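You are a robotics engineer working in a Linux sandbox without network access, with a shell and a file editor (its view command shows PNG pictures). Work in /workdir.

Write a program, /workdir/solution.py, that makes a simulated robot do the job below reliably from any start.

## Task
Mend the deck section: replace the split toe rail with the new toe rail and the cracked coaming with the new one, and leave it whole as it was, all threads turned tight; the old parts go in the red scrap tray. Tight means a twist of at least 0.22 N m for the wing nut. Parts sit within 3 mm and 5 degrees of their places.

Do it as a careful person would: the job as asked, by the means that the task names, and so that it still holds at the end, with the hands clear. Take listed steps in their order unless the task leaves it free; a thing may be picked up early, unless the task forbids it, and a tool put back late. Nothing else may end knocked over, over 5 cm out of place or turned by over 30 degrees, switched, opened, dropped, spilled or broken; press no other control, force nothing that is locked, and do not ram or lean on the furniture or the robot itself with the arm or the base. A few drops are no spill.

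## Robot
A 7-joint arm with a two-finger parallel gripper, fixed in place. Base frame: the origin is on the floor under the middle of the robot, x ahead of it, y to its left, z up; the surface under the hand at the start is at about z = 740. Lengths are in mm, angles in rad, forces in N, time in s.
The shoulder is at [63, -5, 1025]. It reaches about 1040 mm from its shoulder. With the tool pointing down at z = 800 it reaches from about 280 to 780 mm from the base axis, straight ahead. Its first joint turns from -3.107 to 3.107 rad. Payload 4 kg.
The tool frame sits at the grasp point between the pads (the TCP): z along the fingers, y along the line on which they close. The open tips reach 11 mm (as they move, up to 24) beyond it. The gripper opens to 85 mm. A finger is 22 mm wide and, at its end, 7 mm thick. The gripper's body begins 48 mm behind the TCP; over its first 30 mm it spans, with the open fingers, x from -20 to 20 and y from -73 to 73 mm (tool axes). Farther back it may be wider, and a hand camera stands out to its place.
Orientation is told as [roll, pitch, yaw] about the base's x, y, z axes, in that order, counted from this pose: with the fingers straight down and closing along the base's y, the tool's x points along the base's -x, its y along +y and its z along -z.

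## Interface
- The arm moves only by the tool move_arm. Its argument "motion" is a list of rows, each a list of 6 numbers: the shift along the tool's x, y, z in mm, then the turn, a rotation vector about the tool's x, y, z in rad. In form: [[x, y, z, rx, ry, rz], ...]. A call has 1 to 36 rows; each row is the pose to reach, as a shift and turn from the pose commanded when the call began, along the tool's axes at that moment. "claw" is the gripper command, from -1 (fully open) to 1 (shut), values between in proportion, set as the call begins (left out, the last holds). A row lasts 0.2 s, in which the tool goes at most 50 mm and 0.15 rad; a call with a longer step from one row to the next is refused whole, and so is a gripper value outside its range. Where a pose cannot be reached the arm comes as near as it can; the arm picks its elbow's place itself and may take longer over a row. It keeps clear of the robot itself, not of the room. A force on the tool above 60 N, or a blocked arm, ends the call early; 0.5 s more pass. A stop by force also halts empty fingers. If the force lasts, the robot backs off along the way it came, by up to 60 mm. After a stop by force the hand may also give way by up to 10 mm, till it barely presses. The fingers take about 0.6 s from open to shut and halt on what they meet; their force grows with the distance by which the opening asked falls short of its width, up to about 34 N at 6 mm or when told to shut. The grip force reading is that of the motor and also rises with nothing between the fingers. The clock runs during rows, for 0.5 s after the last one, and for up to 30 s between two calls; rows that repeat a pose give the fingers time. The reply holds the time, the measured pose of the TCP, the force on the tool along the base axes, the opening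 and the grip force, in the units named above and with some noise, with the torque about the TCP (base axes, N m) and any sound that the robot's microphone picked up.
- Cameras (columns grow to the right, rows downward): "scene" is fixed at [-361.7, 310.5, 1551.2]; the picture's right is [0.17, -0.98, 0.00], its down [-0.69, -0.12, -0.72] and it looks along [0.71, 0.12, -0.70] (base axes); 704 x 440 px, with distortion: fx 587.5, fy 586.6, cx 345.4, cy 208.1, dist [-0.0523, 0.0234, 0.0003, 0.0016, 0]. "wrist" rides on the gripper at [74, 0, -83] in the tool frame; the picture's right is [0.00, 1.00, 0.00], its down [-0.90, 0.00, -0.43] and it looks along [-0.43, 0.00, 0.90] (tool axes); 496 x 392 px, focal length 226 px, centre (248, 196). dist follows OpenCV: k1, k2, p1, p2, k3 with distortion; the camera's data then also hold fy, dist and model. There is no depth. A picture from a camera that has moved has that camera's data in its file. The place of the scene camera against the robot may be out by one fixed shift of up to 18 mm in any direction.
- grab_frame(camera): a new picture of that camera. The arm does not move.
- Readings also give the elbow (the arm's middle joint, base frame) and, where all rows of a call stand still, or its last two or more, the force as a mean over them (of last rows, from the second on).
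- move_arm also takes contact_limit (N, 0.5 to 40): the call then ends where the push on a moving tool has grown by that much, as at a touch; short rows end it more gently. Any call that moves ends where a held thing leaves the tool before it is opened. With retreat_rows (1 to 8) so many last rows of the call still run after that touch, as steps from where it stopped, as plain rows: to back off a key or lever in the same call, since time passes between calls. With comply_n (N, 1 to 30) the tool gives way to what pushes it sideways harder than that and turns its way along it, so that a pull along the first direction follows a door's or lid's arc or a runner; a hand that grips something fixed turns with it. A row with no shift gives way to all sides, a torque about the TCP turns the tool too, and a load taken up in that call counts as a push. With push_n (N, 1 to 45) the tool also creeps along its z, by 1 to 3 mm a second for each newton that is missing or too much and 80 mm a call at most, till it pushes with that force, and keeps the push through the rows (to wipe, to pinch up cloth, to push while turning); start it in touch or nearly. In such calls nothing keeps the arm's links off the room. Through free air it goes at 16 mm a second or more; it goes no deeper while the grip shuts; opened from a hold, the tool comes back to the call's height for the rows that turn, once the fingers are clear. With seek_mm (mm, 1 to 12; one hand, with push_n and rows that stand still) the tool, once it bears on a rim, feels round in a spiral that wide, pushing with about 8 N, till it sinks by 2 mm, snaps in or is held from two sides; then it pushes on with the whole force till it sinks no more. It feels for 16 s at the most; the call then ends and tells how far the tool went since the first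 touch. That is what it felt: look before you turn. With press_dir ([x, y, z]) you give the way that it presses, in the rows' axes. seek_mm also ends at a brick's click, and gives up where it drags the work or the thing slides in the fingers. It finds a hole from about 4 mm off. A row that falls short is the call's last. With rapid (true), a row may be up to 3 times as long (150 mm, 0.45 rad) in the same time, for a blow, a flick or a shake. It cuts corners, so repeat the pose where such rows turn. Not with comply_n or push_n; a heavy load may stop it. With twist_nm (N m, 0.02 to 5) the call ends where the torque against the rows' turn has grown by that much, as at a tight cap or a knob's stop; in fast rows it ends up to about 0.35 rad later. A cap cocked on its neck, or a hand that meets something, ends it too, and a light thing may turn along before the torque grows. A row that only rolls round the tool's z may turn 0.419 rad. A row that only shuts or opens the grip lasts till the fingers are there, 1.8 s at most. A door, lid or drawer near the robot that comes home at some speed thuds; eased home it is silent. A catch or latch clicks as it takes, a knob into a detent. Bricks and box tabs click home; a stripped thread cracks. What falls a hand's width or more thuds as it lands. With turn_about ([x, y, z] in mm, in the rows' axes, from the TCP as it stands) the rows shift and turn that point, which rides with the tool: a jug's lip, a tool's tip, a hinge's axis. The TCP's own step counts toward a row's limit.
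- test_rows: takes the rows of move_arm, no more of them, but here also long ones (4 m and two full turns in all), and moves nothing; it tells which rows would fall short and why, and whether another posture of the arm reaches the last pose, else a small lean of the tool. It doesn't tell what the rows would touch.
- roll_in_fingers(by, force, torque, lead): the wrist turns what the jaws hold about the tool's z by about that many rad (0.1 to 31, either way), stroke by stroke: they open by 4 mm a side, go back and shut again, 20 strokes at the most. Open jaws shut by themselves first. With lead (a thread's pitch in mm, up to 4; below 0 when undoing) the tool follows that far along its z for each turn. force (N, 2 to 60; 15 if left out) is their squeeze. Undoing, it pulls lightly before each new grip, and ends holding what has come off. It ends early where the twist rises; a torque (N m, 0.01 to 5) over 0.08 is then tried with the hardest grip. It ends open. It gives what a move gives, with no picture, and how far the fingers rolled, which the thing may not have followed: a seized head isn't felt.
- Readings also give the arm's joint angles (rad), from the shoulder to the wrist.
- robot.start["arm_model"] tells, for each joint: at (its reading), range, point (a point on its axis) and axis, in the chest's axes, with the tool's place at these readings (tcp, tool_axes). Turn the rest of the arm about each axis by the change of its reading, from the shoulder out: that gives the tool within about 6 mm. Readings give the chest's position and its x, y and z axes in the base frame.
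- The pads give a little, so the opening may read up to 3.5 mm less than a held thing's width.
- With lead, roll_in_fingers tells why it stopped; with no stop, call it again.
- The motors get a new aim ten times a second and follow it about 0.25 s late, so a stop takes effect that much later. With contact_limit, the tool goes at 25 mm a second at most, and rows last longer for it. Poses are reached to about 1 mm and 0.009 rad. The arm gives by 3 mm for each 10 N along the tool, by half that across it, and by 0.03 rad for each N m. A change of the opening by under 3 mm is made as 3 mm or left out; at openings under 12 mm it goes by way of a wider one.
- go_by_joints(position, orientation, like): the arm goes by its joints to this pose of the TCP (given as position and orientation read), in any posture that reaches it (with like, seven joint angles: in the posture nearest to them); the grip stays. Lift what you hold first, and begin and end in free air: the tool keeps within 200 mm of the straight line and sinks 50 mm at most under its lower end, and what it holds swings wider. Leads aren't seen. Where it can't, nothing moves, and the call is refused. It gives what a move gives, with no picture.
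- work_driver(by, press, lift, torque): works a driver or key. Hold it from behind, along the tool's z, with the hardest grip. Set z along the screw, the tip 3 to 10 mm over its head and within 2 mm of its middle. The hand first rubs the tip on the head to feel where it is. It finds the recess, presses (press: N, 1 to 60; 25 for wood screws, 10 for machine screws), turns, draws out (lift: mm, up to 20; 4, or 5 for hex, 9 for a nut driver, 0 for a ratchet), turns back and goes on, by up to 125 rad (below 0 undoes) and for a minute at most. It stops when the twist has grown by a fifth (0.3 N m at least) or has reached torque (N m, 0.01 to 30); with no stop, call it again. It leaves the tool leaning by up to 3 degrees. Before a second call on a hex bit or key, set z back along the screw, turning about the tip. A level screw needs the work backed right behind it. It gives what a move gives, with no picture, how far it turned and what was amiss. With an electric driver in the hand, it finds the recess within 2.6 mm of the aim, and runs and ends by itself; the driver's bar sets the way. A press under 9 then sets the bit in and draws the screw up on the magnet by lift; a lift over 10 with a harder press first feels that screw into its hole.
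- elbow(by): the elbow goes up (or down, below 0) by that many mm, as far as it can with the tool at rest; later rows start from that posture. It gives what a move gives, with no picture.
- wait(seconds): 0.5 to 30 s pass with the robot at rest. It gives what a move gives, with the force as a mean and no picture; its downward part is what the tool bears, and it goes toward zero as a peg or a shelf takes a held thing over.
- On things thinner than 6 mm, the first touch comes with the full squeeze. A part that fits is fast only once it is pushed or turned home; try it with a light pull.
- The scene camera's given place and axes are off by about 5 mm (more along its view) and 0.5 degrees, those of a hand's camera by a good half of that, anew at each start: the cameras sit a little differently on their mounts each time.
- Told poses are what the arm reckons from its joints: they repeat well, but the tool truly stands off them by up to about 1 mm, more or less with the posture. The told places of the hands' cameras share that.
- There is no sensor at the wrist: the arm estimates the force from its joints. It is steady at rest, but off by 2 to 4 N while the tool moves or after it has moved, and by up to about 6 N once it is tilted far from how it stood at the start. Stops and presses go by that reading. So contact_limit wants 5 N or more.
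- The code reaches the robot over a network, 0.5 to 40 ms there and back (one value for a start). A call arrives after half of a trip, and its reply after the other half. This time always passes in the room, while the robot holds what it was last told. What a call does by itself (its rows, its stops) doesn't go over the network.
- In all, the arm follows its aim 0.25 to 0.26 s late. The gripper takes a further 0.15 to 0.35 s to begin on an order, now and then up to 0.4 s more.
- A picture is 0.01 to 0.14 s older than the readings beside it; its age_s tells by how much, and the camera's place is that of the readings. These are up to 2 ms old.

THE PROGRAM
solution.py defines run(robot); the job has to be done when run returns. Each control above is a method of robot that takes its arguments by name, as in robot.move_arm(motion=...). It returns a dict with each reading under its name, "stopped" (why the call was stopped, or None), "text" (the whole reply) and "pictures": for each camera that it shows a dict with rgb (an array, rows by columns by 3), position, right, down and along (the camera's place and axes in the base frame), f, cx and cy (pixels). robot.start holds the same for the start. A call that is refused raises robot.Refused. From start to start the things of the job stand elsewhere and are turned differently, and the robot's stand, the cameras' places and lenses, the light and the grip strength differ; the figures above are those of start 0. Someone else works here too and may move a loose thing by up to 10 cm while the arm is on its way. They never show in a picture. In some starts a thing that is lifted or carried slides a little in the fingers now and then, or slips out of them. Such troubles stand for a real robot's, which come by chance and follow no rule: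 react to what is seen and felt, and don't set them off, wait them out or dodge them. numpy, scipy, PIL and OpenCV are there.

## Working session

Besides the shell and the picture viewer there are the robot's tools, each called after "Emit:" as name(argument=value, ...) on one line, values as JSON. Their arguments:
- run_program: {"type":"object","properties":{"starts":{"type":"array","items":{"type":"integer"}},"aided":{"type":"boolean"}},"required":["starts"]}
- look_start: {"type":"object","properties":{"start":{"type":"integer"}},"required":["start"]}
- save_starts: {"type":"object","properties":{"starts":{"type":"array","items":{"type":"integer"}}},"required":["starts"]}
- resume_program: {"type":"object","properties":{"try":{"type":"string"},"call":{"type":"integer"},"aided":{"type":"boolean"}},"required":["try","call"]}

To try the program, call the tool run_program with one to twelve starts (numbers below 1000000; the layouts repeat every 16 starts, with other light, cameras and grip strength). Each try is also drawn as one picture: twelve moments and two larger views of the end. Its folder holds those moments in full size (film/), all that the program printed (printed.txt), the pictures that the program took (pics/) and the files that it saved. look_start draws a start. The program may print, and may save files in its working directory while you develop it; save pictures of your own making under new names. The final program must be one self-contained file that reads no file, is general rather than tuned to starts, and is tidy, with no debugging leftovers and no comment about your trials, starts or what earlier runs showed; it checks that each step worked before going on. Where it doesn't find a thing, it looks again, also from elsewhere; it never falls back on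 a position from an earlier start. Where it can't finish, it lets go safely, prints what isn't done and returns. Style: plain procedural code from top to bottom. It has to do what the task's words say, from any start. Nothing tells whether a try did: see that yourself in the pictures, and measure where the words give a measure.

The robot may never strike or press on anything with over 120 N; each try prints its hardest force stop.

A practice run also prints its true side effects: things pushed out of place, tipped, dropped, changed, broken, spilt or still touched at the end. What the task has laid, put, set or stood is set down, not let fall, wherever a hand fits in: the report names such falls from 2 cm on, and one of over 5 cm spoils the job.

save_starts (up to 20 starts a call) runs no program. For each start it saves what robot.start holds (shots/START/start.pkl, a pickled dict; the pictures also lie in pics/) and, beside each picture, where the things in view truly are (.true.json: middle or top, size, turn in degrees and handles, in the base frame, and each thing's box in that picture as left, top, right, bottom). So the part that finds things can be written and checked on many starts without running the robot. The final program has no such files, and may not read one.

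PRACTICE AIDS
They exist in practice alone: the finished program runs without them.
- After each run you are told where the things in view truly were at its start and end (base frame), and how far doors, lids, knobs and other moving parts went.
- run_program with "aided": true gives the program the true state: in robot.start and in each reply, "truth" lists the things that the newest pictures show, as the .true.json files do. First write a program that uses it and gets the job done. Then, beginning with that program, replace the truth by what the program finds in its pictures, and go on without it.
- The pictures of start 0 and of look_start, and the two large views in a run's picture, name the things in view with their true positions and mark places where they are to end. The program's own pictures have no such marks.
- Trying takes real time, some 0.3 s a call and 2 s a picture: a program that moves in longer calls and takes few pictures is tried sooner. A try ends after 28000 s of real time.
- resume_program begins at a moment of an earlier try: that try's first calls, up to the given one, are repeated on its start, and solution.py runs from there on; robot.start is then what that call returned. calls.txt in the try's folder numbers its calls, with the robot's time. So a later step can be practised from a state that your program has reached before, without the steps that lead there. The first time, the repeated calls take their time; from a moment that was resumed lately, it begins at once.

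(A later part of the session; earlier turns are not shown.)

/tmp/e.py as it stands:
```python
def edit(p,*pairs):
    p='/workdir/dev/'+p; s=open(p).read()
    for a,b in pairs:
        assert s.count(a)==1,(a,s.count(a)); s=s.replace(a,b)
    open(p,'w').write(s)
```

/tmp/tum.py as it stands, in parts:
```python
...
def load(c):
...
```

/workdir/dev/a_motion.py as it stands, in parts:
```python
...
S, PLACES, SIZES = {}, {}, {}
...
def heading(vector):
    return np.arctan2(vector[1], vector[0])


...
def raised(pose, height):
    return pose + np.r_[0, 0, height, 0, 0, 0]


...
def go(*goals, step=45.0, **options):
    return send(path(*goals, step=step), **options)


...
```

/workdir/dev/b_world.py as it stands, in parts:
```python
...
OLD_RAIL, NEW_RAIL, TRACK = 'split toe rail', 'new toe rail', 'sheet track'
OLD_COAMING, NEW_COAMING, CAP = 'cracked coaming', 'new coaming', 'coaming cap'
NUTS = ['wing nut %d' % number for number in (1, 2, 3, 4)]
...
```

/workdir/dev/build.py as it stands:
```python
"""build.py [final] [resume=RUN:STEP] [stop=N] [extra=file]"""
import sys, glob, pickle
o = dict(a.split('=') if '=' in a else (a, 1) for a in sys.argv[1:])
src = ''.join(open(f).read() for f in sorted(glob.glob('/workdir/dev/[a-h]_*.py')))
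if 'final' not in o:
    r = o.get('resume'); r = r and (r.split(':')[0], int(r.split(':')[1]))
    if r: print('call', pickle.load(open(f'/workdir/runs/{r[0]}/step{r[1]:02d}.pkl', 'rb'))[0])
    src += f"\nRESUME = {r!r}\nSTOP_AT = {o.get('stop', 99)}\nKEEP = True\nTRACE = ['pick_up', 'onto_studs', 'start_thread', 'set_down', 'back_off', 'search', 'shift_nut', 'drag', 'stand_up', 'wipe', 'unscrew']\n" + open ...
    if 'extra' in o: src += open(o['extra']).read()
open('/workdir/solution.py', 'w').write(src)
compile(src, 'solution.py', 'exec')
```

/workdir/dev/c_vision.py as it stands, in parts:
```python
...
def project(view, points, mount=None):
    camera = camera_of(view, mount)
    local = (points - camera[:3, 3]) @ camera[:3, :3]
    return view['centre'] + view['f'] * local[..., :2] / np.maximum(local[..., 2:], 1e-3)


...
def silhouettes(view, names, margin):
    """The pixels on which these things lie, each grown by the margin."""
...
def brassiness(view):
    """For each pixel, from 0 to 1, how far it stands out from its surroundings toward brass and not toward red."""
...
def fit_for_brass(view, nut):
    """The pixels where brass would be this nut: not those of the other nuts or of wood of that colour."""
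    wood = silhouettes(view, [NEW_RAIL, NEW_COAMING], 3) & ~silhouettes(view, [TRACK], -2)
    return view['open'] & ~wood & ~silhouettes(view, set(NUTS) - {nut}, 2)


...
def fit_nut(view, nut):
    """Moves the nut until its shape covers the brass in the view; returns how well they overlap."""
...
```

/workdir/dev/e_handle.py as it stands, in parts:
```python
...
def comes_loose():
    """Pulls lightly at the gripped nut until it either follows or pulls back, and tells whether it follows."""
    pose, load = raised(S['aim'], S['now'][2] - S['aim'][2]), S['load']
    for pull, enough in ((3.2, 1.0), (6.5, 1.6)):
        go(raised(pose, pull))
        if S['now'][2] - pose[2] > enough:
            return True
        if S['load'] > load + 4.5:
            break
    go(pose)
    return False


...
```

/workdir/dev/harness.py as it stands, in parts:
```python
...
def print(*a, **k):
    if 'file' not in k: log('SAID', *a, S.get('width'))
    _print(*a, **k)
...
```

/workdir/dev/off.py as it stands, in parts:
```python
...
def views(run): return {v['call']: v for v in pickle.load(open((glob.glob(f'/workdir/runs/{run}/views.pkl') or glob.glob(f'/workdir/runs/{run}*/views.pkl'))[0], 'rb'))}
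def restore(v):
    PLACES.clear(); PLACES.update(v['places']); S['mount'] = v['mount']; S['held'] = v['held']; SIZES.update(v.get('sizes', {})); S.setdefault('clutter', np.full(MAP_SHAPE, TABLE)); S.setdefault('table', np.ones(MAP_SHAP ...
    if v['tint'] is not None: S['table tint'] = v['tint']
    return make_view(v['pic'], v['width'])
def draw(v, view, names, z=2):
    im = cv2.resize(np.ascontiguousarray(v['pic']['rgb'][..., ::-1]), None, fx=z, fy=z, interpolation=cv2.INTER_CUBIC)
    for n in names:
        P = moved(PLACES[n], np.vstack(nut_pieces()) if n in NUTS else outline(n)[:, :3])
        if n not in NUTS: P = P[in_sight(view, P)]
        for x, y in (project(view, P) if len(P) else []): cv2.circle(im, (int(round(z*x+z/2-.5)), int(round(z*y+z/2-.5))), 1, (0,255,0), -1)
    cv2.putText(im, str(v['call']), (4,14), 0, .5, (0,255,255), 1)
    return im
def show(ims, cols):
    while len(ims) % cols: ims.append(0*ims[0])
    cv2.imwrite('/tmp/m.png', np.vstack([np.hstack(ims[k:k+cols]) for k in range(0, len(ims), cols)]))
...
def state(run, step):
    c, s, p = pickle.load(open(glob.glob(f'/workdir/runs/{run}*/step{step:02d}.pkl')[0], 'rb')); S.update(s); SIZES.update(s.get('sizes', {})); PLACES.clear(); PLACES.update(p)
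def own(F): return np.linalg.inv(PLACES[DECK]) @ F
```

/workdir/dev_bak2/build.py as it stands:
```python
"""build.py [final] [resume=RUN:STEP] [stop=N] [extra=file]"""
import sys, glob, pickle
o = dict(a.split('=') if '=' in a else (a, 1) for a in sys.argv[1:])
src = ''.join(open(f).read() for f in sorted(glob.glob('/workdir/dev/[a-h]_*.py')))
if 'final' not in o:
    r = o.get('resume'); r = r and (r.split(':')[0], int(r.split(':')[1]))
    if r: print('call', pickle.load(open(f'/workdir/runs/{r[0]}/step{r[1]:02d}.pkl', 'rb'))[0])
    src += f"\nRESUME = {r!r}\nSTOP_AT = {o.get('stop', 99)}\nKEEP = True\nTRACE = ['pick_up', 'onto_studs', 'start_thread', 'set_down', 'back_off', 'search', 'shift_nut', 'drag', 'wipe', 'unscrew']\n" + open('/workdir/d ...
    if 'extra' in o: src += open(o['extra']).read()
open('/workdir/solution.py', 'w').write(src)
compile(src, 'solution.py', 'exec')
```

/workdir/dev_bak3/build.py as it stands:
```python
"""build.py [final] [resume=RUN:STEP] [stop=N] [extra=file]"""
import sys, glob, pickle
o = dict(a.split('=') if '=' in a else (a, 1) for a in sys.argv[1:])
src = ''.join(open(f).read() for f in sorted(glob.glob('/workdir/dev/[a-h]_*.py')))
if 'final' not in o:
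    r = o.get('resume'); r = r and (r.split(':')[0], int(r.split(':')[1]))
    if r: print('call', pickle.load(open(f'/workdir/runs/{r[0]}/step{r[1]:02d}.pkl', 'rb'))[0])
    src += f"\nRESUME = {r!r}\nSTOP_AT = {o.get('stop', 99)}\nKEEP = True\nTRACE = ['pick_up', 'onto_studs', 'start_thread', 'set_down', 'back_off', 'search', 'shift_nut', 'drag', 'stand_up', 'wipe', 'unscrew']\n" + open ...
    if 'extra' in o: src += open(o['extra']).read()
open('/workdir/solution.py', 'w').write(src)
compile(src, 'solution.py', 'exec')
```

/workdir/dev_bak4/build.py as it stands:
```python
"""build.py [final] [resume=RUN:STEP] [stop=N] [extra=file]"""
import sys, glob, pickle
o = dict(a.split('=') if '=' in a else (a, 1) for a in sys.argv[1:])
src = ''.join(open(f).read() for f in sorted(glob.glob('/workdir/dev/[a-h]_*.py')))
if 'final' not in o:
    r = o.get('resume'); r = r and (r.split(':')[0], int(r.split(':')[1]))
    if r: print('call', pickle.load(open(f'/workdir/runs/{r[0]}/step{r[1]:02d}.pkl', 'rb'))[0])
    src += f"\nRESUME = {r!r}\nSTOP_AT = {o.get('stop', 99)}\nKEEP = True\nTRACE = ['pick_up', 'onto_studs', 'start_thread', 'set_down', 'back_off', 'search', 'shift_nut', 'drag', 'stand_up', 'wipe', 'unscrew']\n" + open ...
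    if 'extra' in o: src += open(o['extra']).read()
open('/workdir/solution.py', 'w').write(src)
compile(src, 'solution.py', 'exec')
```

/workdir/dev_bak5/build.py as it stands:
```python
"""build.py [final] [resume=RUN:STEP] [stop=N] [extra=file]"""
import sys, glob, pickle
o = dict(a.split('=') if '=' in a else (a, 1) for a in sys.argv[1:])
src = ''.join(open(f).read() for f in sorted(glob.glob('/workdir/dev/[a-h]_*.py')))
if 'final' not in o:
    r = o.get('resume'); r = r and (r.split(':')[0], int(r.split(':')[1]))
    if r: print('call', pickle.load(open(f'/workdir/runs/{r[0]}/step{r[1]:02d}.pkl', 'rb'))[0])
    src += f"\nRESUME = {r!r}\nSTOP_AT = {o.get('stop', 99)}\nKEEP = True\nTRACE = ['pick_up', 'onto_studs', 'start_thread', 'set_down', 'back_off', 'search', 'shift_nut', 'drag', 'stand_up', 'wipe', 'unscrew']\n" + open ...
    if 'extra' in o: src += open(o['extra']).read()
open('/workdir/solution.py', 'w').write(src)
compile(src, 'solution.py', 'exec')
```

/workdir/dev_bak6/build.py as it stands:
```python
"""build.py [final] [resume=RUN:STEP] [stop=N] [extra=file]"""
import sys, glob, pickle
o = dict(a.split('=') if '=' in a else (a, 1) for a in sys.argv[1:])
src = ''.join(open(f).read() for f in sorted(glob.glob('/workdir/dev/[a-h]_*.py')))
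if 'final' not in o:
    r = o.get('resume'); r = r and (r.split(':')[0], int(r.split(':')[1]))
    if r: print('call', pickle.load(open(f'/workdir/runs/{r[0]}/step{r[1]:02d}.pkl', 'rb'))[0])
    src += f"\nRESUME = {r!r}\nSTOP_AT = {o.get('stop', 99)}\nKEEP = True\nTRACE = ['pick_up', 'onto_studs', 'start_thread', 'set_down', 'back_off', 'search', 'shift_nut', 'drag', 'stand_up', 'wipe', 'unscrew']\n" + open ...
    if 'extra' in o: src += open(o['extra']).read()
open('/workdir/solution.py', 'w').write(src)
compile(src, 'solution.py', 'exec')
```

```bash
cd /workdir; cat > /tmp/o2.py <<'E'
import pickle,numpy as np,glob,collections
for f in sorted(glob.glob('runs/066_*/arm.pkl')):
    A=[a for a in pickle.load(open(f,'rb')) if a[3] is not None]
    for a,b,c,d,e in zip(A,A[1:],A[2:],A[3:],A[4:]):
        turn=abs((b[4][2]-a[4][2]+np.pi)%(2*np.pi)-np.pi)
        if turn>2.9 and all(12<x[8]<19 for x in (a,b,c,d)) and np.linalg.norm(np.subtract(a[3],b[3]))<5 and np.linalg.norm(np.subtract(c[3],b[3]))<6 and abs(c[4][2]-b[4][2])<.1:
            dz,df=c[3][2]-b[3][2],b[7][2]-c[7][2]
            if dz<=1 and df<=4.5 and d[3][2]-b[3][2]>1.2: print(f[5:17],b[0],'first %.1f %.1f second %.1f %.1f'%(dz,df,d[3][2]-b[3][2],b[7][2]-d[7][2]),'w',b[8],c[8],d[8],e[8])
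E
python /tmp/o2.py; sed -n '/STEP 0 /,/STEP 1 /p;/STEP 6 /,/STEP 7 /p' runs/066_start152/log.txt | grep -v "free_spots\|None $\|back_off\|> pick_up" | cut -c1-140 | head -40
```

```text
066_start142 686 first 0.1 4.5 second 2.5 7.8 w 15.5 15.5 14.8 0.0
066_start146 79 first 0.1 3.4 second 3.0 10.3 w 14.9 14.9 13.9 0.0
066_start147 552 first 0.1 3.4 second 2.4 8.5 w 14.7 14.7 14.5 0.0
066_start149 78 first 0.0 3.5 second 2.5 8.8 w 14.9 14.9 13.9 0.0
066_start149 166 first 0.0 4.2 second 1.8 9.9 w 14.9 14.9 14.3 4.0
066_start152 250 first 0.4 4.4 second 3.4 9.1 w 14.7 14.3 13.6 0.0
066_start153 81 first 0.0 1.9 second 1.9 4.7 w 14.7 14.7 14.3 0.0
066_start153 168 first 0.4 3.7 second 3.2 6.8 w 14.3 14.3 13.6 4.0
066_start153 481 first 0.0 4.1 second 4.5 6.7 w 14.7 14.7 13.6 4.0
066_start153 547 first 0.0 4.4 second 2.5 5.6 w 14.7 14.7 14.3 4.0
  34     54  === STEP 0 take_off_nut wing nut 1
  34     54  > unscrew wing nut 1
  37     65   lower None short -0.8 w 50.0   
  49     88   align_deck wing nut 1 [436.4 294.6] [405.6 405.5] -44.82 
  95    179  > set_down wing nut 1
  97    184   ! move_arm stopped in row 6: the held thing left the tool; the commanded pose is  [482.3, 350.0, 939.3] w 0.0 ['heard: thud']
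  97    184  SAID Trouble: the wing nut 1 slipped out of the fingers. 0.0
 110    205  > search wing nut 1
 114    210   fit_nut wing nut 1 q 0.82 at [124.6 -17.8  28. ] yaw 130 up -0.14 err [-0.9  0.2  1.6] 2.6 tilt 98 
 114    210  > shift_nut wing nut 1
 114    210   > wipe wing nut 1
 117    228    lower None short 12.0 w 0.0 touch  
 124    238  fit_nut wing nut 1 q 0.72 at [130.2 -19.   28. ] yaw 150 up -0.30 err [-3.8  3.3 -1. ] 20.5 tilt 117 
 124    238  > shift_nut wing nut 1
 124    238   > wipe wing nut 1
 127    250    lower None short 10.1 w 0.0 touch  
 133    259  fit_nut wing nut 1 q 0.82 at [125.5 -14.7  28. ] yaw 122 up -0.25 err [1.3 1.8 0.4] -6.4 tilt 117 
 133    259  > shift_nut wing nut 1
 133    259   plan_grasp wing nut 1 shift [-3.2 18.1 -4.1] lean 0.00 open 53.31748562369078 twist -2.7 -2.2 endlean 0.00 
 137    270    fit_nut wing nut 1 q 0.78 at [126.4 -16.4  28. ] yaw 126 up -0.14 err [-0.1  1.1  0.6] -2.5 tilt 117 
 149    288  fit_nut wing nut 1 q 0.84 at [146.3 163.7 -14. ] yaw 159 up -0.14 err [-0.8  1.1  0.3] -2.7 tilt 117 
 149    288  > shift_nut wing nut 1
 149    288   plan_grasp wing nut 1 shift [-0.  17.   4.6] lean 0.00 open 65 twist -0.2 2.5 endlean 1.16 
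 153    296    fit_nut wing nut 1 q 0.84 at [146.6 165.3 -14. ] yaw 162 up -0.14 err [-0.7  1.3  1.9] -0.0 tilt 117 
 166    317  fit_nut wing nut 1 q 0.88 at [454.7  49.7 -10.5] yaw -164 up 0.12 err [-1.   3.5 -0.6] -3.8 tilt 98 
 166    317  > shift_nut wing nut 1
 166    317   plan_grasp wing nut 1 shift [-5.6 13.7  1.9] lean 0.00 open 44.0 twist -0.7 -0.7 endlean 0.00 [6.2s]
 170    332    fit_nut wing nut 1 q 0.81 at [454.5  50.8 -14. ] yaw -160 up -0.14 err [ 0.3 -0.  -0. ] 0.4 tilt 98 
 183    347  fit_nut wing nut 1 q 0.87 at [460.  43. -14.] yaw -162 up -0.14 err [-1.2  0.   0.3] 0.8 tilt 98 
 183    347  > shift_nut wing nut 1
 183    347   plan_grasp wing nut 1 shift [ 0.  17.   4.6] lean 0.00 open 65 twist 0.9 2.5 endlean 1.16 
 188    358    fit_nut wing nut 1 q 0.86 at [459.5  43.  -14. ] yaw -170 up -0.14 err [-0.6  0.1  0.5] -7.0 tilt 98 
 197    371  SAID Trouble: the wing nut 1 does not come to lie where it can be gripped. 64.8
 203    380  fit_nut wing nut 1 q 0.81 at [463.8  34.8 -10.5] yaw -176 up 1.00 err [-0.6  0.5 -0.5] -0.3 tilt 0 
 203    380  === STEP 1 take_off_nut wing nut 2
 384    656  === STEP 6 fit_nut_on wing nut 1
 387    660  fit_nut wing nut 1 q 0.82 at [463.4  36.4 -10.5] yaw -176 up 1.00 err [-0.6  0.3 -0.5] -0.2 tilt 0 
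 387    660  plan_grasp wing nut 1 shift [ 0.  0. 16.] lean 0.00 open 41.0 twist -0.9 -1.5 endlean 0.00 
 391    666   fit_nut wing nut 1 q 0.83 at [462.7  36.  -10.5] yaw -176 up 1.00 err [ 0.1  0.6 -0.5] -0.1 tilt 0 
 395    671  > start_thread wing nut 1
```

```bash
cd /workdir; cat > /tmp/p6.py <<'E'
exec(open('/tmp/e.py').read())
edit('e_handle.py',
('''    for pull, enough in ((3.2, 1.0), (6.5, 1.6)):
        go(raised(pose, pull))
        if S['now'][2] - pose[2] > enough:
            return True
        if S['load'] > load + 4.5:
            break
''', '''    for pull in (3.2, 6.0):
        go(raised(pose, pull))
        if S['now'][2] - pose[2] > max(1.0, 0.7 * (S['load'] - load)):
            return True
        if S['load'] - load > 2.2:
            break
'''))
edit('c_vision.py', ("~silhouettes(view, [TRACK], -2)", "~silhouettes(view, [TRACK, CAP], -2)"))
edit('f_job.py', ("tries=6", "tries=10"))
E
python /tmp/p6.py; cat > /tmp/o.py <<'E'
exec(open('/workdir/dev/off.py').read())
V=views('066_start142'); state('066_start142',14)
ims=[]
nut=NUTS[2]
for c in (695,698):
    v=V[c]; view=restore(v)
    print(c, fit_nut(view,nut), own(PLACES[nut])[:3,3], np.degrees(heading(own(PLACES[nut])[:,0])))
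    x,y=(2*project(view,PLACES[nut][:3,3])).astype(int)
    for im in (draw(v,view,[nut],z=2), cv2.resize(np.uint8(255*np.dstack([brassiness(view),brassiness(view),fit_for_brass(view,nut)*0.6])),None,fx=2,fy=2)):
        ims.append(im[y-110:y+110,x-130:x+130].copy())
show(ims,4)
E
python /tmp/o.py
```

```text
695 0.5964586 [100.72  53.45 135.5 ] -179.13821130740217
698 0.72310853 [100.07  53.77 135.5 ] -179.1907143229042
```

View /tmp/m.png

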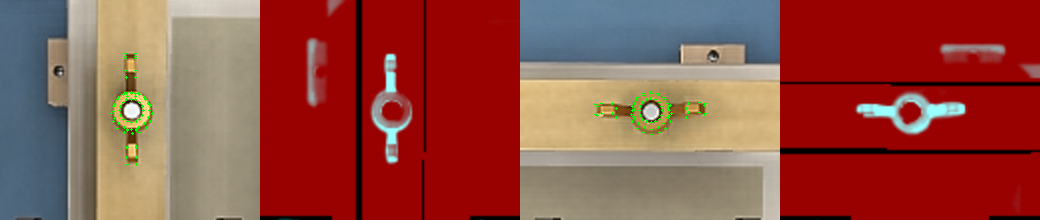

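```bash
cd /workdir; python dev/build.py resume=066_start142:14
```

```text
call 670
```

Emit:
resume_program(try="066_start142", call=690, aided=true)

```text
start 142: the program ran to its end; ended at 1666 s after 235 calls; force stops 0; side effects: none; picture: runs/067_start142/film.png
truly, at the start (base frame, mm): new toe rail middle [368.0, 573.0, 759.0], turned 55.0 degrees; sheet track middle [472.0, 260.0, 825.0], turned -45.0 degrees; new coaming middle [248.0, 620.0, 782.0], turned 41.0 degrees; coaming cap middle [549.0, 337.0, 872.0], turned -45.0 degrees; wing nut middle [401.0, 330.0, 840.0], turned -45.0 degrees; wing nut middle [542.0, 189.0, 840.0], turned -45.0 degrees; wing nut middle [479.0, 408.0, 888.0], turned -45.0 degrees; wing nut middle [620.0, 267.0, 888.0], turned -45.0 degrees; split toe rail middle [472.0, 260.0, 801.0], turned -45.0 degrees; cracked coaming middle [549.0, 337.0, 824.0], turned -45.0 degrees; red scrap tray top [760.0, 103.0, 744.0], turned -45.0 degrees
truly, at the end (base frame, mm): new toe rail middle [472.0, 260.0, 801.0], turned 135.0 degrees; sheet track middle [471.0, 260.0, 825.0], turned -45.0 degrees; new coaming middle [549.0, 338.0, 824.0], turned -45.0 degrees; coaming cap middle [550.0, 337.0, 872.0], turned -44.0 degrees; wing nut middle [401.0, 330.0, 840.0], turned 83.0 degrees; wing nut middle [542.0, 189.0, 840.0], turned -95.0 degrees; wing nut middle [479.0, 408.0, 888.0], turned 72.0 degrees; wing nut middle [620.0, 267.0, 888.0], turned -99.0 degrees; split toe rail middle [735.0, 128.0, 763.0], turned 45.0 degrees; cracked coaming middle [785.0, 78.0, 786.0], turned 45.0 degrees; red scrap tray top [760.0, 103.0, 744.0], turned -45.0 degrees
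The deck section is mended.
```

```bash
cd /workdir; grep -v "free_spots\|None $\|back_off\|> pick_up" runs/067_start142/log.txt | cut -c1-140 | head -24
```

```text
 670      0  === STEP 14 fit_nut_on wing nut 3
 673   1228  fit_nut wing nut 3 q 0.00 at [-206.1  123.9  -10.5] yaw -4 up 1.00 err [ 32.6 145.8  -0.5] 19.2 tilt 0 
 677   1235  fit_nut wing nut 3 q 0.00 at [-211.8  142.2  -10.5] yaw -8 up 1.00 err [ 12.3 165.2  -0.5] 14.6 tilt 0 
 686   1249  > search wing nut 3
 689   1255   fit_nut wing nut 3 q 0.50 at [-39.1 320.3 -10.5] yaw 44 up -1.00 err [  83.7 -289.6  144.5] 42.7 tilt 0 
 689   1255   fit_nut wing nut 3 q 0.39 at [-41.7 331.4 -10.5] yaw -7 up 1.00 err [-175.   258.9 -144.5] -8.0 tilt 0 
 692   1261   fit_nut wing nut 3 q 0.41 at [-26.2 332.3 -10.5] yaw 103 up 0.29 err [233.8 163.7 182.8] -78.4 tilt 0 
 692   1261   fit_nut wing nut 3 q 0.35 at [-34.1 329.9 -10.5] yaw -4 up 1.00 err [-152.3  267.5 -144.5] -4.7 tilt 0 
 695   1264   fit_nut wing nut 3 q 0.00 at [-27.6 399.4 -10.5] yaw 94 up 1.00 err [ 354.6  102.7 -144.5] -86.8 tilt 0 
 698   1269   fit_nut wing nut 3 q 0.00 at [-27.3 400.6 -10.5] yaw 89 up 1.00 err [ 345.9  132.  -144.5] 88.3 tilt 0 
 701   1272   fit_nut wing nut 3 q 0.21 at [ 46.1 356.8 -14. ] yaw 89 up 0.07 err [ 233.4 -221.3  116.9] 88.1 tilt 0 
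 704   1277   fit_nut wing nut 3 q 0.22 at [ 46.4 364.6 -14. ] yaw -12 up -0.90 err [ -91.9 -198.8  271.9] -12.9 tilt 0 
 707   1280   fit_nut wing nut 3 q 0.23 at [-70.2 381.1 -10.5] yaw 96 up 0.41 err [277.9 195.8 204.8] -84.6 tilt 0 
 710   1285   fit_nut wing nut 3 q 0.20 at [-67.9 375.  -10.5] yaw 90 up 0.47 err [282.  218.7 159.8] 88.6 tilt 0 
 713   1289   fit_nut wing nut 3 q 0.28 at [-151.5  106.6  -10.5] yaw 16 up 1.00 err [128.4  93.7  -0.5] 39.4 tilt 0 
 713   1289   fit_nut wing nut 3 q 0.27 at [-146.8  108.    11.5] yaw 4 up 1.00 err [110.4 119.8  21.5] 27.2 tilt 0 
 713   1289   fit_nut wing nut 3 q 0.13 at [-186.7   85.2   31.5] yaw 37 up 1.00 err [112.5  45.7  41.5] 60.4 tilt 0 
 716   1294   fit_nut wing nut 3 q 0.27 at [-152.6  107.   -10.5] yaw 14 up 1.00 err [124.   98.8  -0.5] 37.4 tilt 0 
 726   1307  > search wing nut 3
 729   1312   fit_nut wing nut 3 q 0.22 at [-164.4   99.9   31.5] yaw 27 up -1.00 err [128.5 -69.  -41.5] 49.7 tilt 0 
 729   1312   fit_nut wing nut 3 q 0.30 at [-149.8  108.2  -10.5] yaw 10 up 1.00 err [119.9 107.8  -0.5] 33.4 tilt 0 
 729   1312   fit_nut wing nut 3 q 0.13 at [-173.4   90.4   31.5] yaw 49 up 1.00 err [132.1  14.5  41.5] 72.5 tilt 0 
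 732   1318   fit_nut wing nut 3 q 0.19 at [-164.6   98.8   31.5] yaw 28 up 1.00 err [129.9  64.2  41.5] 51.4 tilt 0 
 736   1327   fit_nut wing nut 3 q 0.23 at [-140.2  107.    11.5] yaw 1 up 1.00 err [110.7 124.1  21.5] 24.2 tilt 0 
```

```bash
cd /workdir; python dev/build.py; rm -rf runs/066_*/pics
```

```text
(no output)
```

Emit:
run_program(starts=[154,155,156,157,158,159,160,161,162,163,164,165], aided=true)

```text
start 154: the program ran to its end; ended at 1577 s after 876 calls; force stops 0; side effects: none; picture: runs/068_start154/film.png
truly, at the start (base frame, mm): new toe rail middle [200.0, 607.0, 759.0], turned 55.0 degrees; sheet track middle [330.0, 401.0, 825.0], turned -45.0 degrees; new coaming middle [175.0, 765.0, 782.0], turned 54.0 degrees; coaming cap middle [408.0, 479.0, 872.0], turned -45.0 degrees; wing nut middle [260.0, 472.0, 840.0], turned -45.0 degrees; wing nut middle [401.0, 330.0, 840.0], turned -45.0 degrees; wing nut middle [337.0, 549.0, 888.0], turned -45.0 degrees; wing nut middle [479.0, 408.0, 888.0], turned -45.0 degrees; split toe rail middle [330.0, 401.0, 801.0], turned -45.0 degrees; cracked coaming middle [408.0, 479.0, 824.0], turned -45.0 degrees; red scrap tray top [619.0, 244.0, 744.0], turned -45.0 degrees
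truly, at the end (base frame, mm): new toe rail middle [330.0, 402.0, 801.0], turned 135.0 degrees; sheet track middle [331.0, 401.0, 825.0], turned -45.0 degrees; new coaming middle [409.0, 478.0, 824.0], turned 135.0 degrees; coaming cap middle [408.0, 479.0, 872.0], turned -45.0 degrees; wing nut middle [260.0, 472.0, 840.0], turned 88.0 degrees; wing nut middle [401.0, 330.0, 840.0], turned 84.0 degrees; wing nut middle [337.0, 549.0, 888.0], turned 81.0 degrees; wing nut middle [479.0, 408.0, 888.0], turned -104.0 degrees; split toe rail middle [594.0, 269.0, 763.0], turned -135.0 degrees; cracked coaming middle [645.0, 219.0, 786.0], turned -135.0 degrees; red scrap tray top [619.0, 244.0, 744.0], turned -45.0 degrees; red scrap tray middle [619.0, 244.0, 757.0], turned -45.0 degrees
Trouble: the split toe rail slipped out of the fingers.
The deck section is mended.

start 155: the program ran to its end; ended at 1630 s after 854 calls; force stops 0; side effects: none; picture: runs/068_start155/film.png
truly, at the start (base frame, mm): new toe rail middle [371.0, 610.0, 759.0], turned 37.0 degrees; sheet track middle [436.0, 366.0, 825.0], turned -45.0 degrees; new coaming middle [221.0, 778.0, 782.0], turned -72.0 degrees; coaming cap middle [514.0, 443.0, 872.0], turned -45.0 degrees; wing nut middle [366.0, 436.0, 840.0], turned -45.0 degrees; wing nut middle [507.0, 295.0, 840.0], turned -45.0 degrees; wing nut middle [443.0, 514.0, 888.0], turned -45.0 degrees; wing nut middle [585.0, 373.0, 888.0], turned -45.0 degrees; split toe rail middle [436.0, 366.0, 801.0], turned -45.0 degrees; cracked coaming middle [514.0, 443.0, 824.0], turned -45.0 degrees; red scrap tray top [725.0, 209.0, 744.0], turned -45.0 degrees
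truly, at the end (base frame, mm): new toe rail middle [436.0, 366.0, 801.0], turned -45.0 degrees; sheet track middle [436.0, 366.0, 825.0], turned -45.0 degrees; new coaming middle [515.0, 444.0, 824.0], turned -45.0 degrees; coaming cap middle [513.0, 444.0, 872.0], turned -45.0 degrees; wing nut middle [366.0, 436.0, 840.0], turned 91.0 degrees; wing nut middle [507.0, 295.0, 840.0], turned -93.0 degrees; wing nut middle [443.0, 514.0, 888.0], turned 82.0 degrees; wing nut middle [585.0, 373.0, 888.0], turned 88.0 degrees; split toe rail middle [700.0, 234.0, 763.0], turned -135.0 degrees; cracked coaming middle [751.0, 184.0, 786.0], turned -135.0 degrees; red scrap tray top [725.0, 209.0, 744.0], turned -45.0 degrees; red scrap tray middle [725.0, 209.0, 757.0], turned -45.0 degrees
The deck section is mended.

start 156: the program ran to its end; ended at 1506 s after 816 calls; force stops 0; side effects: none; picture: runs/068_start156/film.png
truly, at the start (base frame, mm): new toe rail middle [373.0, 539.0, 759.0], turned 50.0 degrees; sheet track middle [401.0, 260.0, 825.0], turned -45.0 degrees; new coaming middle [231.0, 674.0, 782.0], turned -174.0 degrees; coaming cap middle [479.0, 337.0, 872.0], turned -45.0 degrees; wing nut middle [330.0, 330.0, 840.0], turned -45.0 degrees; wing nut middle [472.0, 189.0, 840.0], turned -45.0 degrees; wing nut middle [408.0, 408.0, 888.0], turned -45.0 degrees; wing nut middle [549.0, 267.0, 888.0], turned -45.0 degrees; split toe rail middle [401.0, 260.0, 801.0], turned -45.0 degrees; cracked coaming middle [479.0, 337.0, 824.0], turned -45.0 degrees; red scrap tray top [689.0, 103.0, 744.0], turned -45.0 degrees
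truly, at the end (base frame, mm): new toe rail middle [402.0, 260.0, 801.0], turned -45.0 degrees; sheet track middle [400.0, 260.0, 825.0], turned -45.0 degrees; new coaming middle [478.0, 338.0, 824.0], turned 135.0 degrees; coaming cap middle [478.0, 338.0, 872.0], turned -45.0 degrees; wing nut middle [330.0, 330.0, 840.0], turned 82.0 degrees; wing nut middle [472.0, 189.0, 840.0], turned -102.0 degrees; wing nut middle [408.0, 408.0, 888.0], turned 88.0 degrees; wing nut middle [549.0, 267.0, 888.0], turned 80.0 degrees; split toe rail middle [665.0, 128.0, 763.0], turned 45.0 degrees; cracked coaming middle [715.0, 77.0, 786.0], turned -135.0 degrees; red scrap tray top [689.0, 103.0, 744.0], turned -45.0 degrees; red scrap tray middle [689.0, 103.0, 757.0], turned -45.0 degrees
The deck section is mended.

start 157: the program ran to its end; ended at 1541 s after 834 calls; force stops 0; side effects: none; picture: runs/068_start157/film.png
truly, at the start (base frame, mm): new toe rail middle [336.0, 603.0, 759.0], turned -136.0 degrees; sheet track middle [401.0, 330.0, 825.0], turned -45.0 degrees; new coaming middle [246.0, 697.0, 782.0], turned 61.0 degrees; coaming cap middle [479.0, 408.0, 872.0], turned -45.0 degrees; wing nut middle [330.0, 401.0, 840.0], turned -45.0 degrees; wing nut middle [472.0, 260.0, 840.0], turned -45.0 degrees; wing nut middle [408.0, 479.0, 888.0], turned -45.0 degrees; wing nut middle [549.0, 337.0, 888.0], turned -45.0 degrees; split toe rail middle [401.0, 330.0, 801.0], turned -45.0 degrees; cracked coaming middle [479.0, 408.0, 824.0], turned -45.0 degrees; red scrap tray top [689.0, 173.0, 744.0], turned -45.0 degrees
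truly, at the end (base frame, mm): new toe rail middle [402.0, 330.0, 801.0], turned 135.0 degrees; sheet track middle [401.0, 331.0, 825.0], turned -45.0 degrees; new coaming middle [479.0, 407.0, 824.0], turned 135.0 degrees; coaming cap middle [479.0, 409.0, 872.0], turned -45.0 degrees; wing nut middle [330.0, 401.0, 840.0], turned 73.0 degrees; wing nut middle [472.0, 260.0, 840.0], turned 77.0 degrees; wing nut middle [408.0, 479.0, 888.0], turned 76.0 degrees; wing nut middle [549.0, 337.0, 888.0], turned 95.0 degrees; split toe rail middle [663.0, 198.0, 763.0], turned -135.0 degrees; cracked coaming middle [716.0, 149.0, 786.0], turned -135.0 degrees; red scrap tray top [689.0, 173.0, 744.0], turned -45.0 degrees; red scrap tray middle [689.0, 173.0, 757.0], turned -45.0 degrees
Trouble: the sheet track is not where it seemed to be.
The deck section is mended.

start 158: the program ran to its end; ended at 1550 s after 849 calls; force stops 0; side effects: none; picture: runs/068_start158/film.png
truly, at the start (base frame, mm): new toe rail middle [368.0, 573.0, 759.0], turned 55.0 degrees; sheet track middle [472.0, 260.0, 825.0], turned -45.0 degrees; new coaming middle [248.0, 620.0, 782.0], turned 41.0 degrees; coaming cap middle [549.0, 337.0, 872.0], turned -45.0 degrees; wing nut middle [401.0, 330.0, 840.0], turned -45.0 degrees; wing nut middle [542.0, 189.0, 840.0], turned -45.0 degrees; wing nut middle [479.0, 408.0, 888.0], turned -45.0 degrees; wing nut middle [620.0, 267.0, 888.0], turned -45.0 degrees; split toe rail middle [472.0, 260.0, 801.0], turned -45.0 degrees; cracked coaming middle [549.0, 337.0, 824.0], turned -45.0 degrees; red scrap tray top [760.0, 103.0, 744.0], turned -45.0 degrees
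truly, at the end (base frame, mm): new toe rail middle [472.0, 260.0, 801.0], turned 135.0 degrees; sheet track middle [471.0, 260.0, 825.0], turned -45.0 degrees; new coaming middle [549.0, 338.0, 824.0], turned -45.0 degrees; coaming cap middle [549.0, 338.0, 872.0], turned -45.0 degrees; wing nut middle [401.0, 330.0, 840.0], turned 79.0 degrees; wing nut middle [542.0, 189.0, 840.0], turned -96.0 degrees; wing nut middle [479.0, 408.0, 888.0], turned 75.0 degrees; wing nut middle [620.0, 267.0, 888.0], turned 95.0 degrees; split toe rail middle [735.0, 128.0, 763.0], turned 45.0 degrees; cracked coaming middle [786.0, 78.0, 786.0], turned 45.0 degrees; red scrap tray top [760.0, 103.0, 744.0], turned -45.0 degrees
Trouble: the coaming cap slipped out of the fingers.
The deck section is mended.

start 159: the program ran to its end; ended at 1700 s after 930 calls; force stops 0; side effects: none; picture: runs/068_start159/film.png
truly, at the start (base frame, mm): new toe rail middle [636.0, 208.0, 759.0], turned 2.0 degrees; sheet track middle [567.0, 0.0, 825.0], turned -90.0 degrees; new coaming middle [633.0, 377.0, 782.0], turned -18.0 degrees; coaming cap middle [677.0, 0.0, 872.0], turned -90.0 degrees; wing nut middle [567.0, 100.0, 840.0], turned -90.0 degrees; wing nut middle [567.0, -100.0, 840.0], turned -90.0 degrees; wing nut middle [677.0, 100.0, 888.0], turned -90.0 degrees; wing nut middle [677.0, -100.0, 888.0], turned -90.0 degrees; split toe rail middle [567.0, 0.0, 801.0], turned -90.0 degrees; cracked coaming middle [677.0, 0.0, 824.0], turned -90.0 degrees; red scrap tray top [660.0, -315.0, 744.0], turned -90.0 degrees
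truly, at the end (base frame, mm): new toe rail middle [567.0, -1.0, 801.0], turned 90.0 degrees; sheet track middle [567.0, 1.0, 825.0], turned -90.0 degrees; new coaming middle [677.0, 1.0, 824.0], turned -90.0 degrees; coaming cap middle [677.0, -1.0, 872.0], turned -90.0 degrees; wing nut middle [567.0, 100.0, 840.0], turned 27.0 degrees; wing nut middle [567.0, -100.0, 840.0], turned -140.0 degrees; wing nut middle [677.0, 100.0, 888.0], turned 35.0 degrees; wing nut middle [677.0, -100.0, 888.0], turned 40.0 degrees; split toe rail middle [660.0, -279.0, 763.0], turned 180.0 degrees; cracked coaming middle [660.0, -350.0, 786.0], turned -180.0 degrees; red scrap tray top [660.0, -315.0, 744.0], turned -90.0 degrees
Trouble: the wing nut 1 slipped out of the fingers.
Trouble: the new toe rail slipped out of the fingers.
Trouble: the new coaming slipped out of the fingers.
The deck section is mended.

start 160: the program ran to its end; ended at 1532 s after 828 calls; force stops 0; side effects: none; picture: runs/068_start160/film.png
truly, at the start (base frame, mm): new toe rail middle [205.0, 627.0, 759.0], turned 49.0 degrees; sheet track middle [295.0, 366.0, 825.0], turned -45.0 degrees; new coaming middle [156.0, 725.0, 782.0], turned 32.0 degrees; coaming cap middle [373.0, 443.0, 872.0], turned -45.0 degrees; wing nut middle [224.0, 436.0, 840.0], turned -45.0 degrees; wing nut middle [366.0, 295.0, 840.0], turned -45.0 degrees; wing nut middle [302.0, 514.0, 888.0], turned -45.0 degrees; wing nut middle [443.0, 373.0, 888.0], turned -45.0 degrees; split toe rail middle [295.0, 366.0, 801.0], turned -45.0 degrees; cracked coaming middle [373.0, 443.0, 824.0], turned -45.0 degrees; red scrap tray top [583.0, 209.0, 744.0], turned -45.0 degrees
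truly, at the end (base frame, mm): new toe rail middle [296.0, 366.0, 801.0], turned 135.0 degrees; sheet track middle [296.0, 365.0, 825.0], turned -45.0 degrees; new coaming middle [373.0, 444.0, 824.0], turned -45.0 degrees; coaming cap middle [373.0, 443.0, 872.0], turned -45.0 degrees; wing nut middle [224.0, 436.0, 840.0], turned 79.0 degrees; wing nut middle [366.0, 295.0, 840.0], turned 85.0 degrees; wing nut middle [302.0, 514.0, 888.0], turned 88.0 degrees; wing nut middle [443.0, 373.0, 888.0], turned 87.0 degrees; split toe rail middle [558.0, 234.0, 763.0], turned -135.0 degrees; cracked coaming middle [609.0, 184.0, 786.0], turned -135.0 degrees; red scrap tray top [583.0, 209.0, 744.0], turned -45.0 degrees; red scrap tray middle [583.0, 209.0, 757.0], turned -45.0 degrees
The deck section is mended.

start 161: the program ran to its end; ended at 1484 s after 823 calls; force stops 0; side effects: none; picture: runs/068_start161/film.png
truly, at the start (base frame, mm): new toe rail middle [271.0, 483.0, 759.0], turned 47.0 degrees; sheet track middle [401.0, 260.0, 825.0], turned -45.0 degrees; new coaming middle [276.0, 670.0, 782.0], turned 67.0 degrees; coaming cap middle [479.0, 337.0, 872.0], turned -45.0 degrees; wing nut middle [330.0, 330.0, 840.0], turned -45.0 degrees; wing nut middle [472.0, 189.0, 840.0], turned -45.0 degrees; wing nut middle [408.0, 408.0, 888.0], turned -45.0 degrees; wing nut middle [549.0, 267.0, 888.0], turned -45.0 degrees; split toe rail middle [401.0, 260.0, 801.0], turned -45.0 degrees; cracked coaming middle [479.0, 337.0, 824.0], turned -45.0 degrees; red scrap tray top [689.0, 103.0, 744.0], turned -45.0 degrees
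truly, at the end (base frame, mm): new toe rail middle [401.0, 260.0, 801.0], turned -45.0 degrees; sheet track middle [402.0, 260.0, 825.0], turned -45.0 degrees; new coaming middle [480.0, 338.0, 824.0], turned 135.0 degrees; coaming cap middle [478.0, 338.0, 872.0], turned -45.0 degrees; wing nut middle [330.0, 330.0, 840.0], turned 87.0 degrees; wing nut middle [472.0, 189.0, 840.0], turned -89.0 degrees; wing nut middle [408.0, 408.0, 888.0], turned 83.0 degrees; wing nut middle [549.0, 267.0, 888.0], turned -94.0 degrees; split toe rail middle [664.0, 128.0, 763.0], turned 45.0 degrees; cracked coaming middle [716.0, 77.0, 786.0], turned -135.0 degrees; red scrap tray top [689.0, 103.0, 744.0], turned -45.0 degrees; red scrap tray middle [689.0, 103.0, 757.0], turned -45.0 degrees
The deck section is mended.

start 162: the program ran to its end; ended at 1518 s after 819 calls; force stops 0; side effects: none; picture: runs/068_start162/film.png
truly, at the start (base frame, mm): new toe rail middle [270.0, 567.0, 759.0], turned -160.0 degrees; sheet track middle [401.0, 330.0, 825.0], turned -45.0 degrees; new coaming middle [159.0, 674.0, 782.0], turned 36.0 degrees; coaming cap middle [479.0, 408.0, 872.0], turned -45.0 degrees; wing nut middle [330.0, 401.0, 840.0], turned -45.0 degrees; wing nut middle [472.0, 260.0, 840.0], turned -45.0 degrees; wing nut middle [408.0, 479.0, 888.0], turned -45.0 degrees; wing nut middle [549.0, 337.0, 888.0], turned -45.0 degrees; split toe rail middle [401.0, 330.0, 801.0], turned -45.0 degrees; cracked coaming middle [479.0, 408.0, 824.0], turned -45.0 degrees; red scrap tray top [689.0, 173.0, 744.0], turned -45.0 degrees
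truly, at the end (base frame, mm): new toe rail middle [401.0, 331.0, 801.0], turned 135.0 degrees; sheet track middle [401.0, 331.0, 825.0], turned -45.0 degrees; new coaming middle [478.0, 409.0, 824.0], turned -45.0 degrees; coaming cap middle [479.0, 409.0, 872.0], turned -45.0 degrees; wing nut middle [330.0, 401.0, 840.0], turned 77.0 degrees; wing nut middle [472.0, 260.0, 840.0], turned 87.0 degrees; wing nut middle [408.0, 479.0, 888.0], turned 82.0 degrees; wing nut middle [549.0, 337.0, 888.0], turned 80.0 degrees; split toe rail middle [663.0, 198.0, 763.0], turned -135.0 degrees; cracked coaming middle [714.0, 148.0, 786.0], turned -135.0 degrees; red scrap tray top [689.0, 173.0, 744.0], turned -45.0 degrees; red scrap tray middle [689.0, 173.0, 757.0], turned -45.0 degrees
The deck section is mended.

start 163: the program ran to its end; ended at 1511 s after 825 calls; force stops 0; side effects: none; picture: runs/068_start163/film.png
truly, at the start (base frame, mm): new toe rail middle [260.0, 457.0, 759.0], turned 37.0 degrees; sheet track middle [401.0, 260.0, 825.0], turned -45.0 degrees; new coaming middle [136.0, 624.0, 782.0], turned 57.0 degrees; coaming cap middle [479.0, 337.0, 872.0], turned -45.0 degrees; wing nut middle [330.0, 330.0, 840.0], turned -45.0 degrees; wing nut middle [472.0, 189.0, 840.0], turned -45.0 degrees; wing nut middle [408.0, 408.0, 888.0], turned -45.0 degrees; wing nut middle [549.0, 267.0, 888.0], turned -45.0 degrees; split toe rail middle [401.0, 260.0, 801.0], turned -45.0 degrees; cracked coaming middle [479.0, 337.0, 824.0], turned -45.0 degrees; red scrap tray top [689.0, 103.0, 744.0], turned -45.0 degrees
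truly, at the end (base frame, mm): new toe rail middle [400.0, 260.0, 801.0], turned -45.0 degrees; sheet track middle [400.0, 260.0, 825.0], turned -45.0 degrees; new coaming middle [479.0, 337.0, 824.0], turned 135.0 degrees; coaming cap middle [479.0, 338.0, 872.0], turned -45.0 degrees; wing nut middle [330.0, 330.0, 840.0], turned 84.0 degrees; wing nut middle [472.0, 189.0, 840.0], turned -95.0 degrees; wing nut middle [408.0, 408.0, 888.0], turned 82.0 degrees; wing nut middle [549.0, 267.0, 888.0], turned 89.0 degrees; split toe rail middle [664.0, 128.0, 763.0], turned 45.0 degrees; cracked coaming middle [715.0, 78.0, 786.0], turned -135.0 degrees; red scrap tray top [689.0, 103.0, 744.0], turned -45.0 degrees; red scrap tray middle [689.0, 103.0, 757.0], turned -45.0 degrees
The deck section is mended.

start 164: the program ran to its end; ended at 1553 s after 823 calls; force stops 0; side effects: none; picture: runs/068_start164/film.png
truly, at the start (base frame, mm): new toe rail middle [181.0, 524.0, 759.0], turned -52.0 degrees; sheet track middle [401.0, 401.0, 825.0], turned -45.0 degrees; new coaming middle [302.0, 805.0, 782.0], turned 89.0 degrees; coaming cap middle [479.0, 479.0, 872.0], turned -45.0 degrees; wing nut middle [330.0, 472.0, 840.0], turned -45.0 degrees; wing nut middle [472.0, 330.0, 840.0], turned -45.0 degrees; wing nut middle [408.0, 549.0, 888.0], turned -45.0 degrees; wing nut middle [549.0, 408.0, 888.0], turned -45.0 degrees; split toe rail middle [401.0, 401.0, 801.0], turned -45.0 degrees; cracked coaming middle [479.0, 479.0, 824.0], turned -45.0 degrees; red scrap tray top [689.0, 244.0, 744.0], turned -45.0 degrees
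truly, at the end (base frame, mm): new toe rail middle [402.0, 401.0, 801.0], turned -45.0 degrees; sheet track middle [401.0, 402.0, 825.0], turned -45.0 degrees; new coaming middle [480.0, 478.0, 824.0], turned 135.0 degrees; coaming cap middle [479.0, 478.0, 872.0], turned -45.0 degrees; wing nut middle [330.0, 472.0, 840.0], turned 80.0 degrees; wing nut middle [472.0, 330.0, 840.0], turned -100.0 degrees; wing nut middle [549.0, 408.0, 888.0], turned -98.0 degrees; split toe rail middle [663.0, 269.0, 763.0], turned -135.0 degrees; cracked coaming middle [715.0, 220.0, 786.0], turned -135.0 degrees; red scrap tray top [689.0, 244.0, 744.0], turned -45.0 degrees; red scrap tray middle [689.0, 244.0, 757.0], turned -45.0 degrees
The deck section is mended.

start 165: the program ran to its end; ended at 1492 s after 822 calls; force stops 0; side effects: none; picture: runs/068_start165/film.png
truly, at the start (base frame, mm): new toe rail middle [254.0, 566.0, 759.0], turned 43.0 degrees; sheet track middle [401.0, 330.0, 825.0], turned -45.0 degrees; new coaming middle [195.0, 698.0, 782.0], turned 78.0 degrees; coaming cap middle [479.0, 408.0, 872.0], turned -45.0 degrees; wing nut middle [330.0, 401.0, 840.0], turned -45.0 degrees; wing nut middle [472.0, 260.0, 840.0], turned -45.0 degrees; wing nut middle [408.0, 479.0, 888.0], turned -45.0 degrees; wing nut middle [549.0, 337.0, 888.0], turned -45.0 degrees; split toe rail middle [401.0, 330.0, 801.0], turned -45.0 degrees; cracked coaming middle [479.0, 408.0, 824.0], turned -45.0 degrees; red scrap tray top [689.0, 173.0, 744.0], turned -45.0 degrees
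truly, at the end (base frame, mm): new toe rail middle [401.0, 331.0, 801.0], turned -45.0 degrees; sheet track middle [401.0, 331.0, 825.0], turned -45.0 degrees; new coaming middle [479.0, 408.0, 824.0], turned 135.0 degrees; coaming cap middle [478.0, 409.0, 872.0], turned -45.0 degrees; wing nut middle [330.0, 401.0, 840.0], turned 85.0 degrees; wing nut middle [472.0, 260.0, 840.0], turned 88.0 degrees; wing nut middle [408.0, 479.0, 888.0], turned 79.0 degrees; wing nut middle [549.0, 337.0, 888.0], turned 96.0 degrees; split toe rail middle [664.0, 196.0, 763.0], turned -135.0 degrees; cracked coaming middle [715.0, 147.0, 786.0], turned -135.0 degrees; red scrap tray top [689.0, 173.0, 744.0], turned -45.0 degrees; red scrap tray middle [689.0, 173.0, 757.0], turned -45.0 degrees
The deck section is mended.
```

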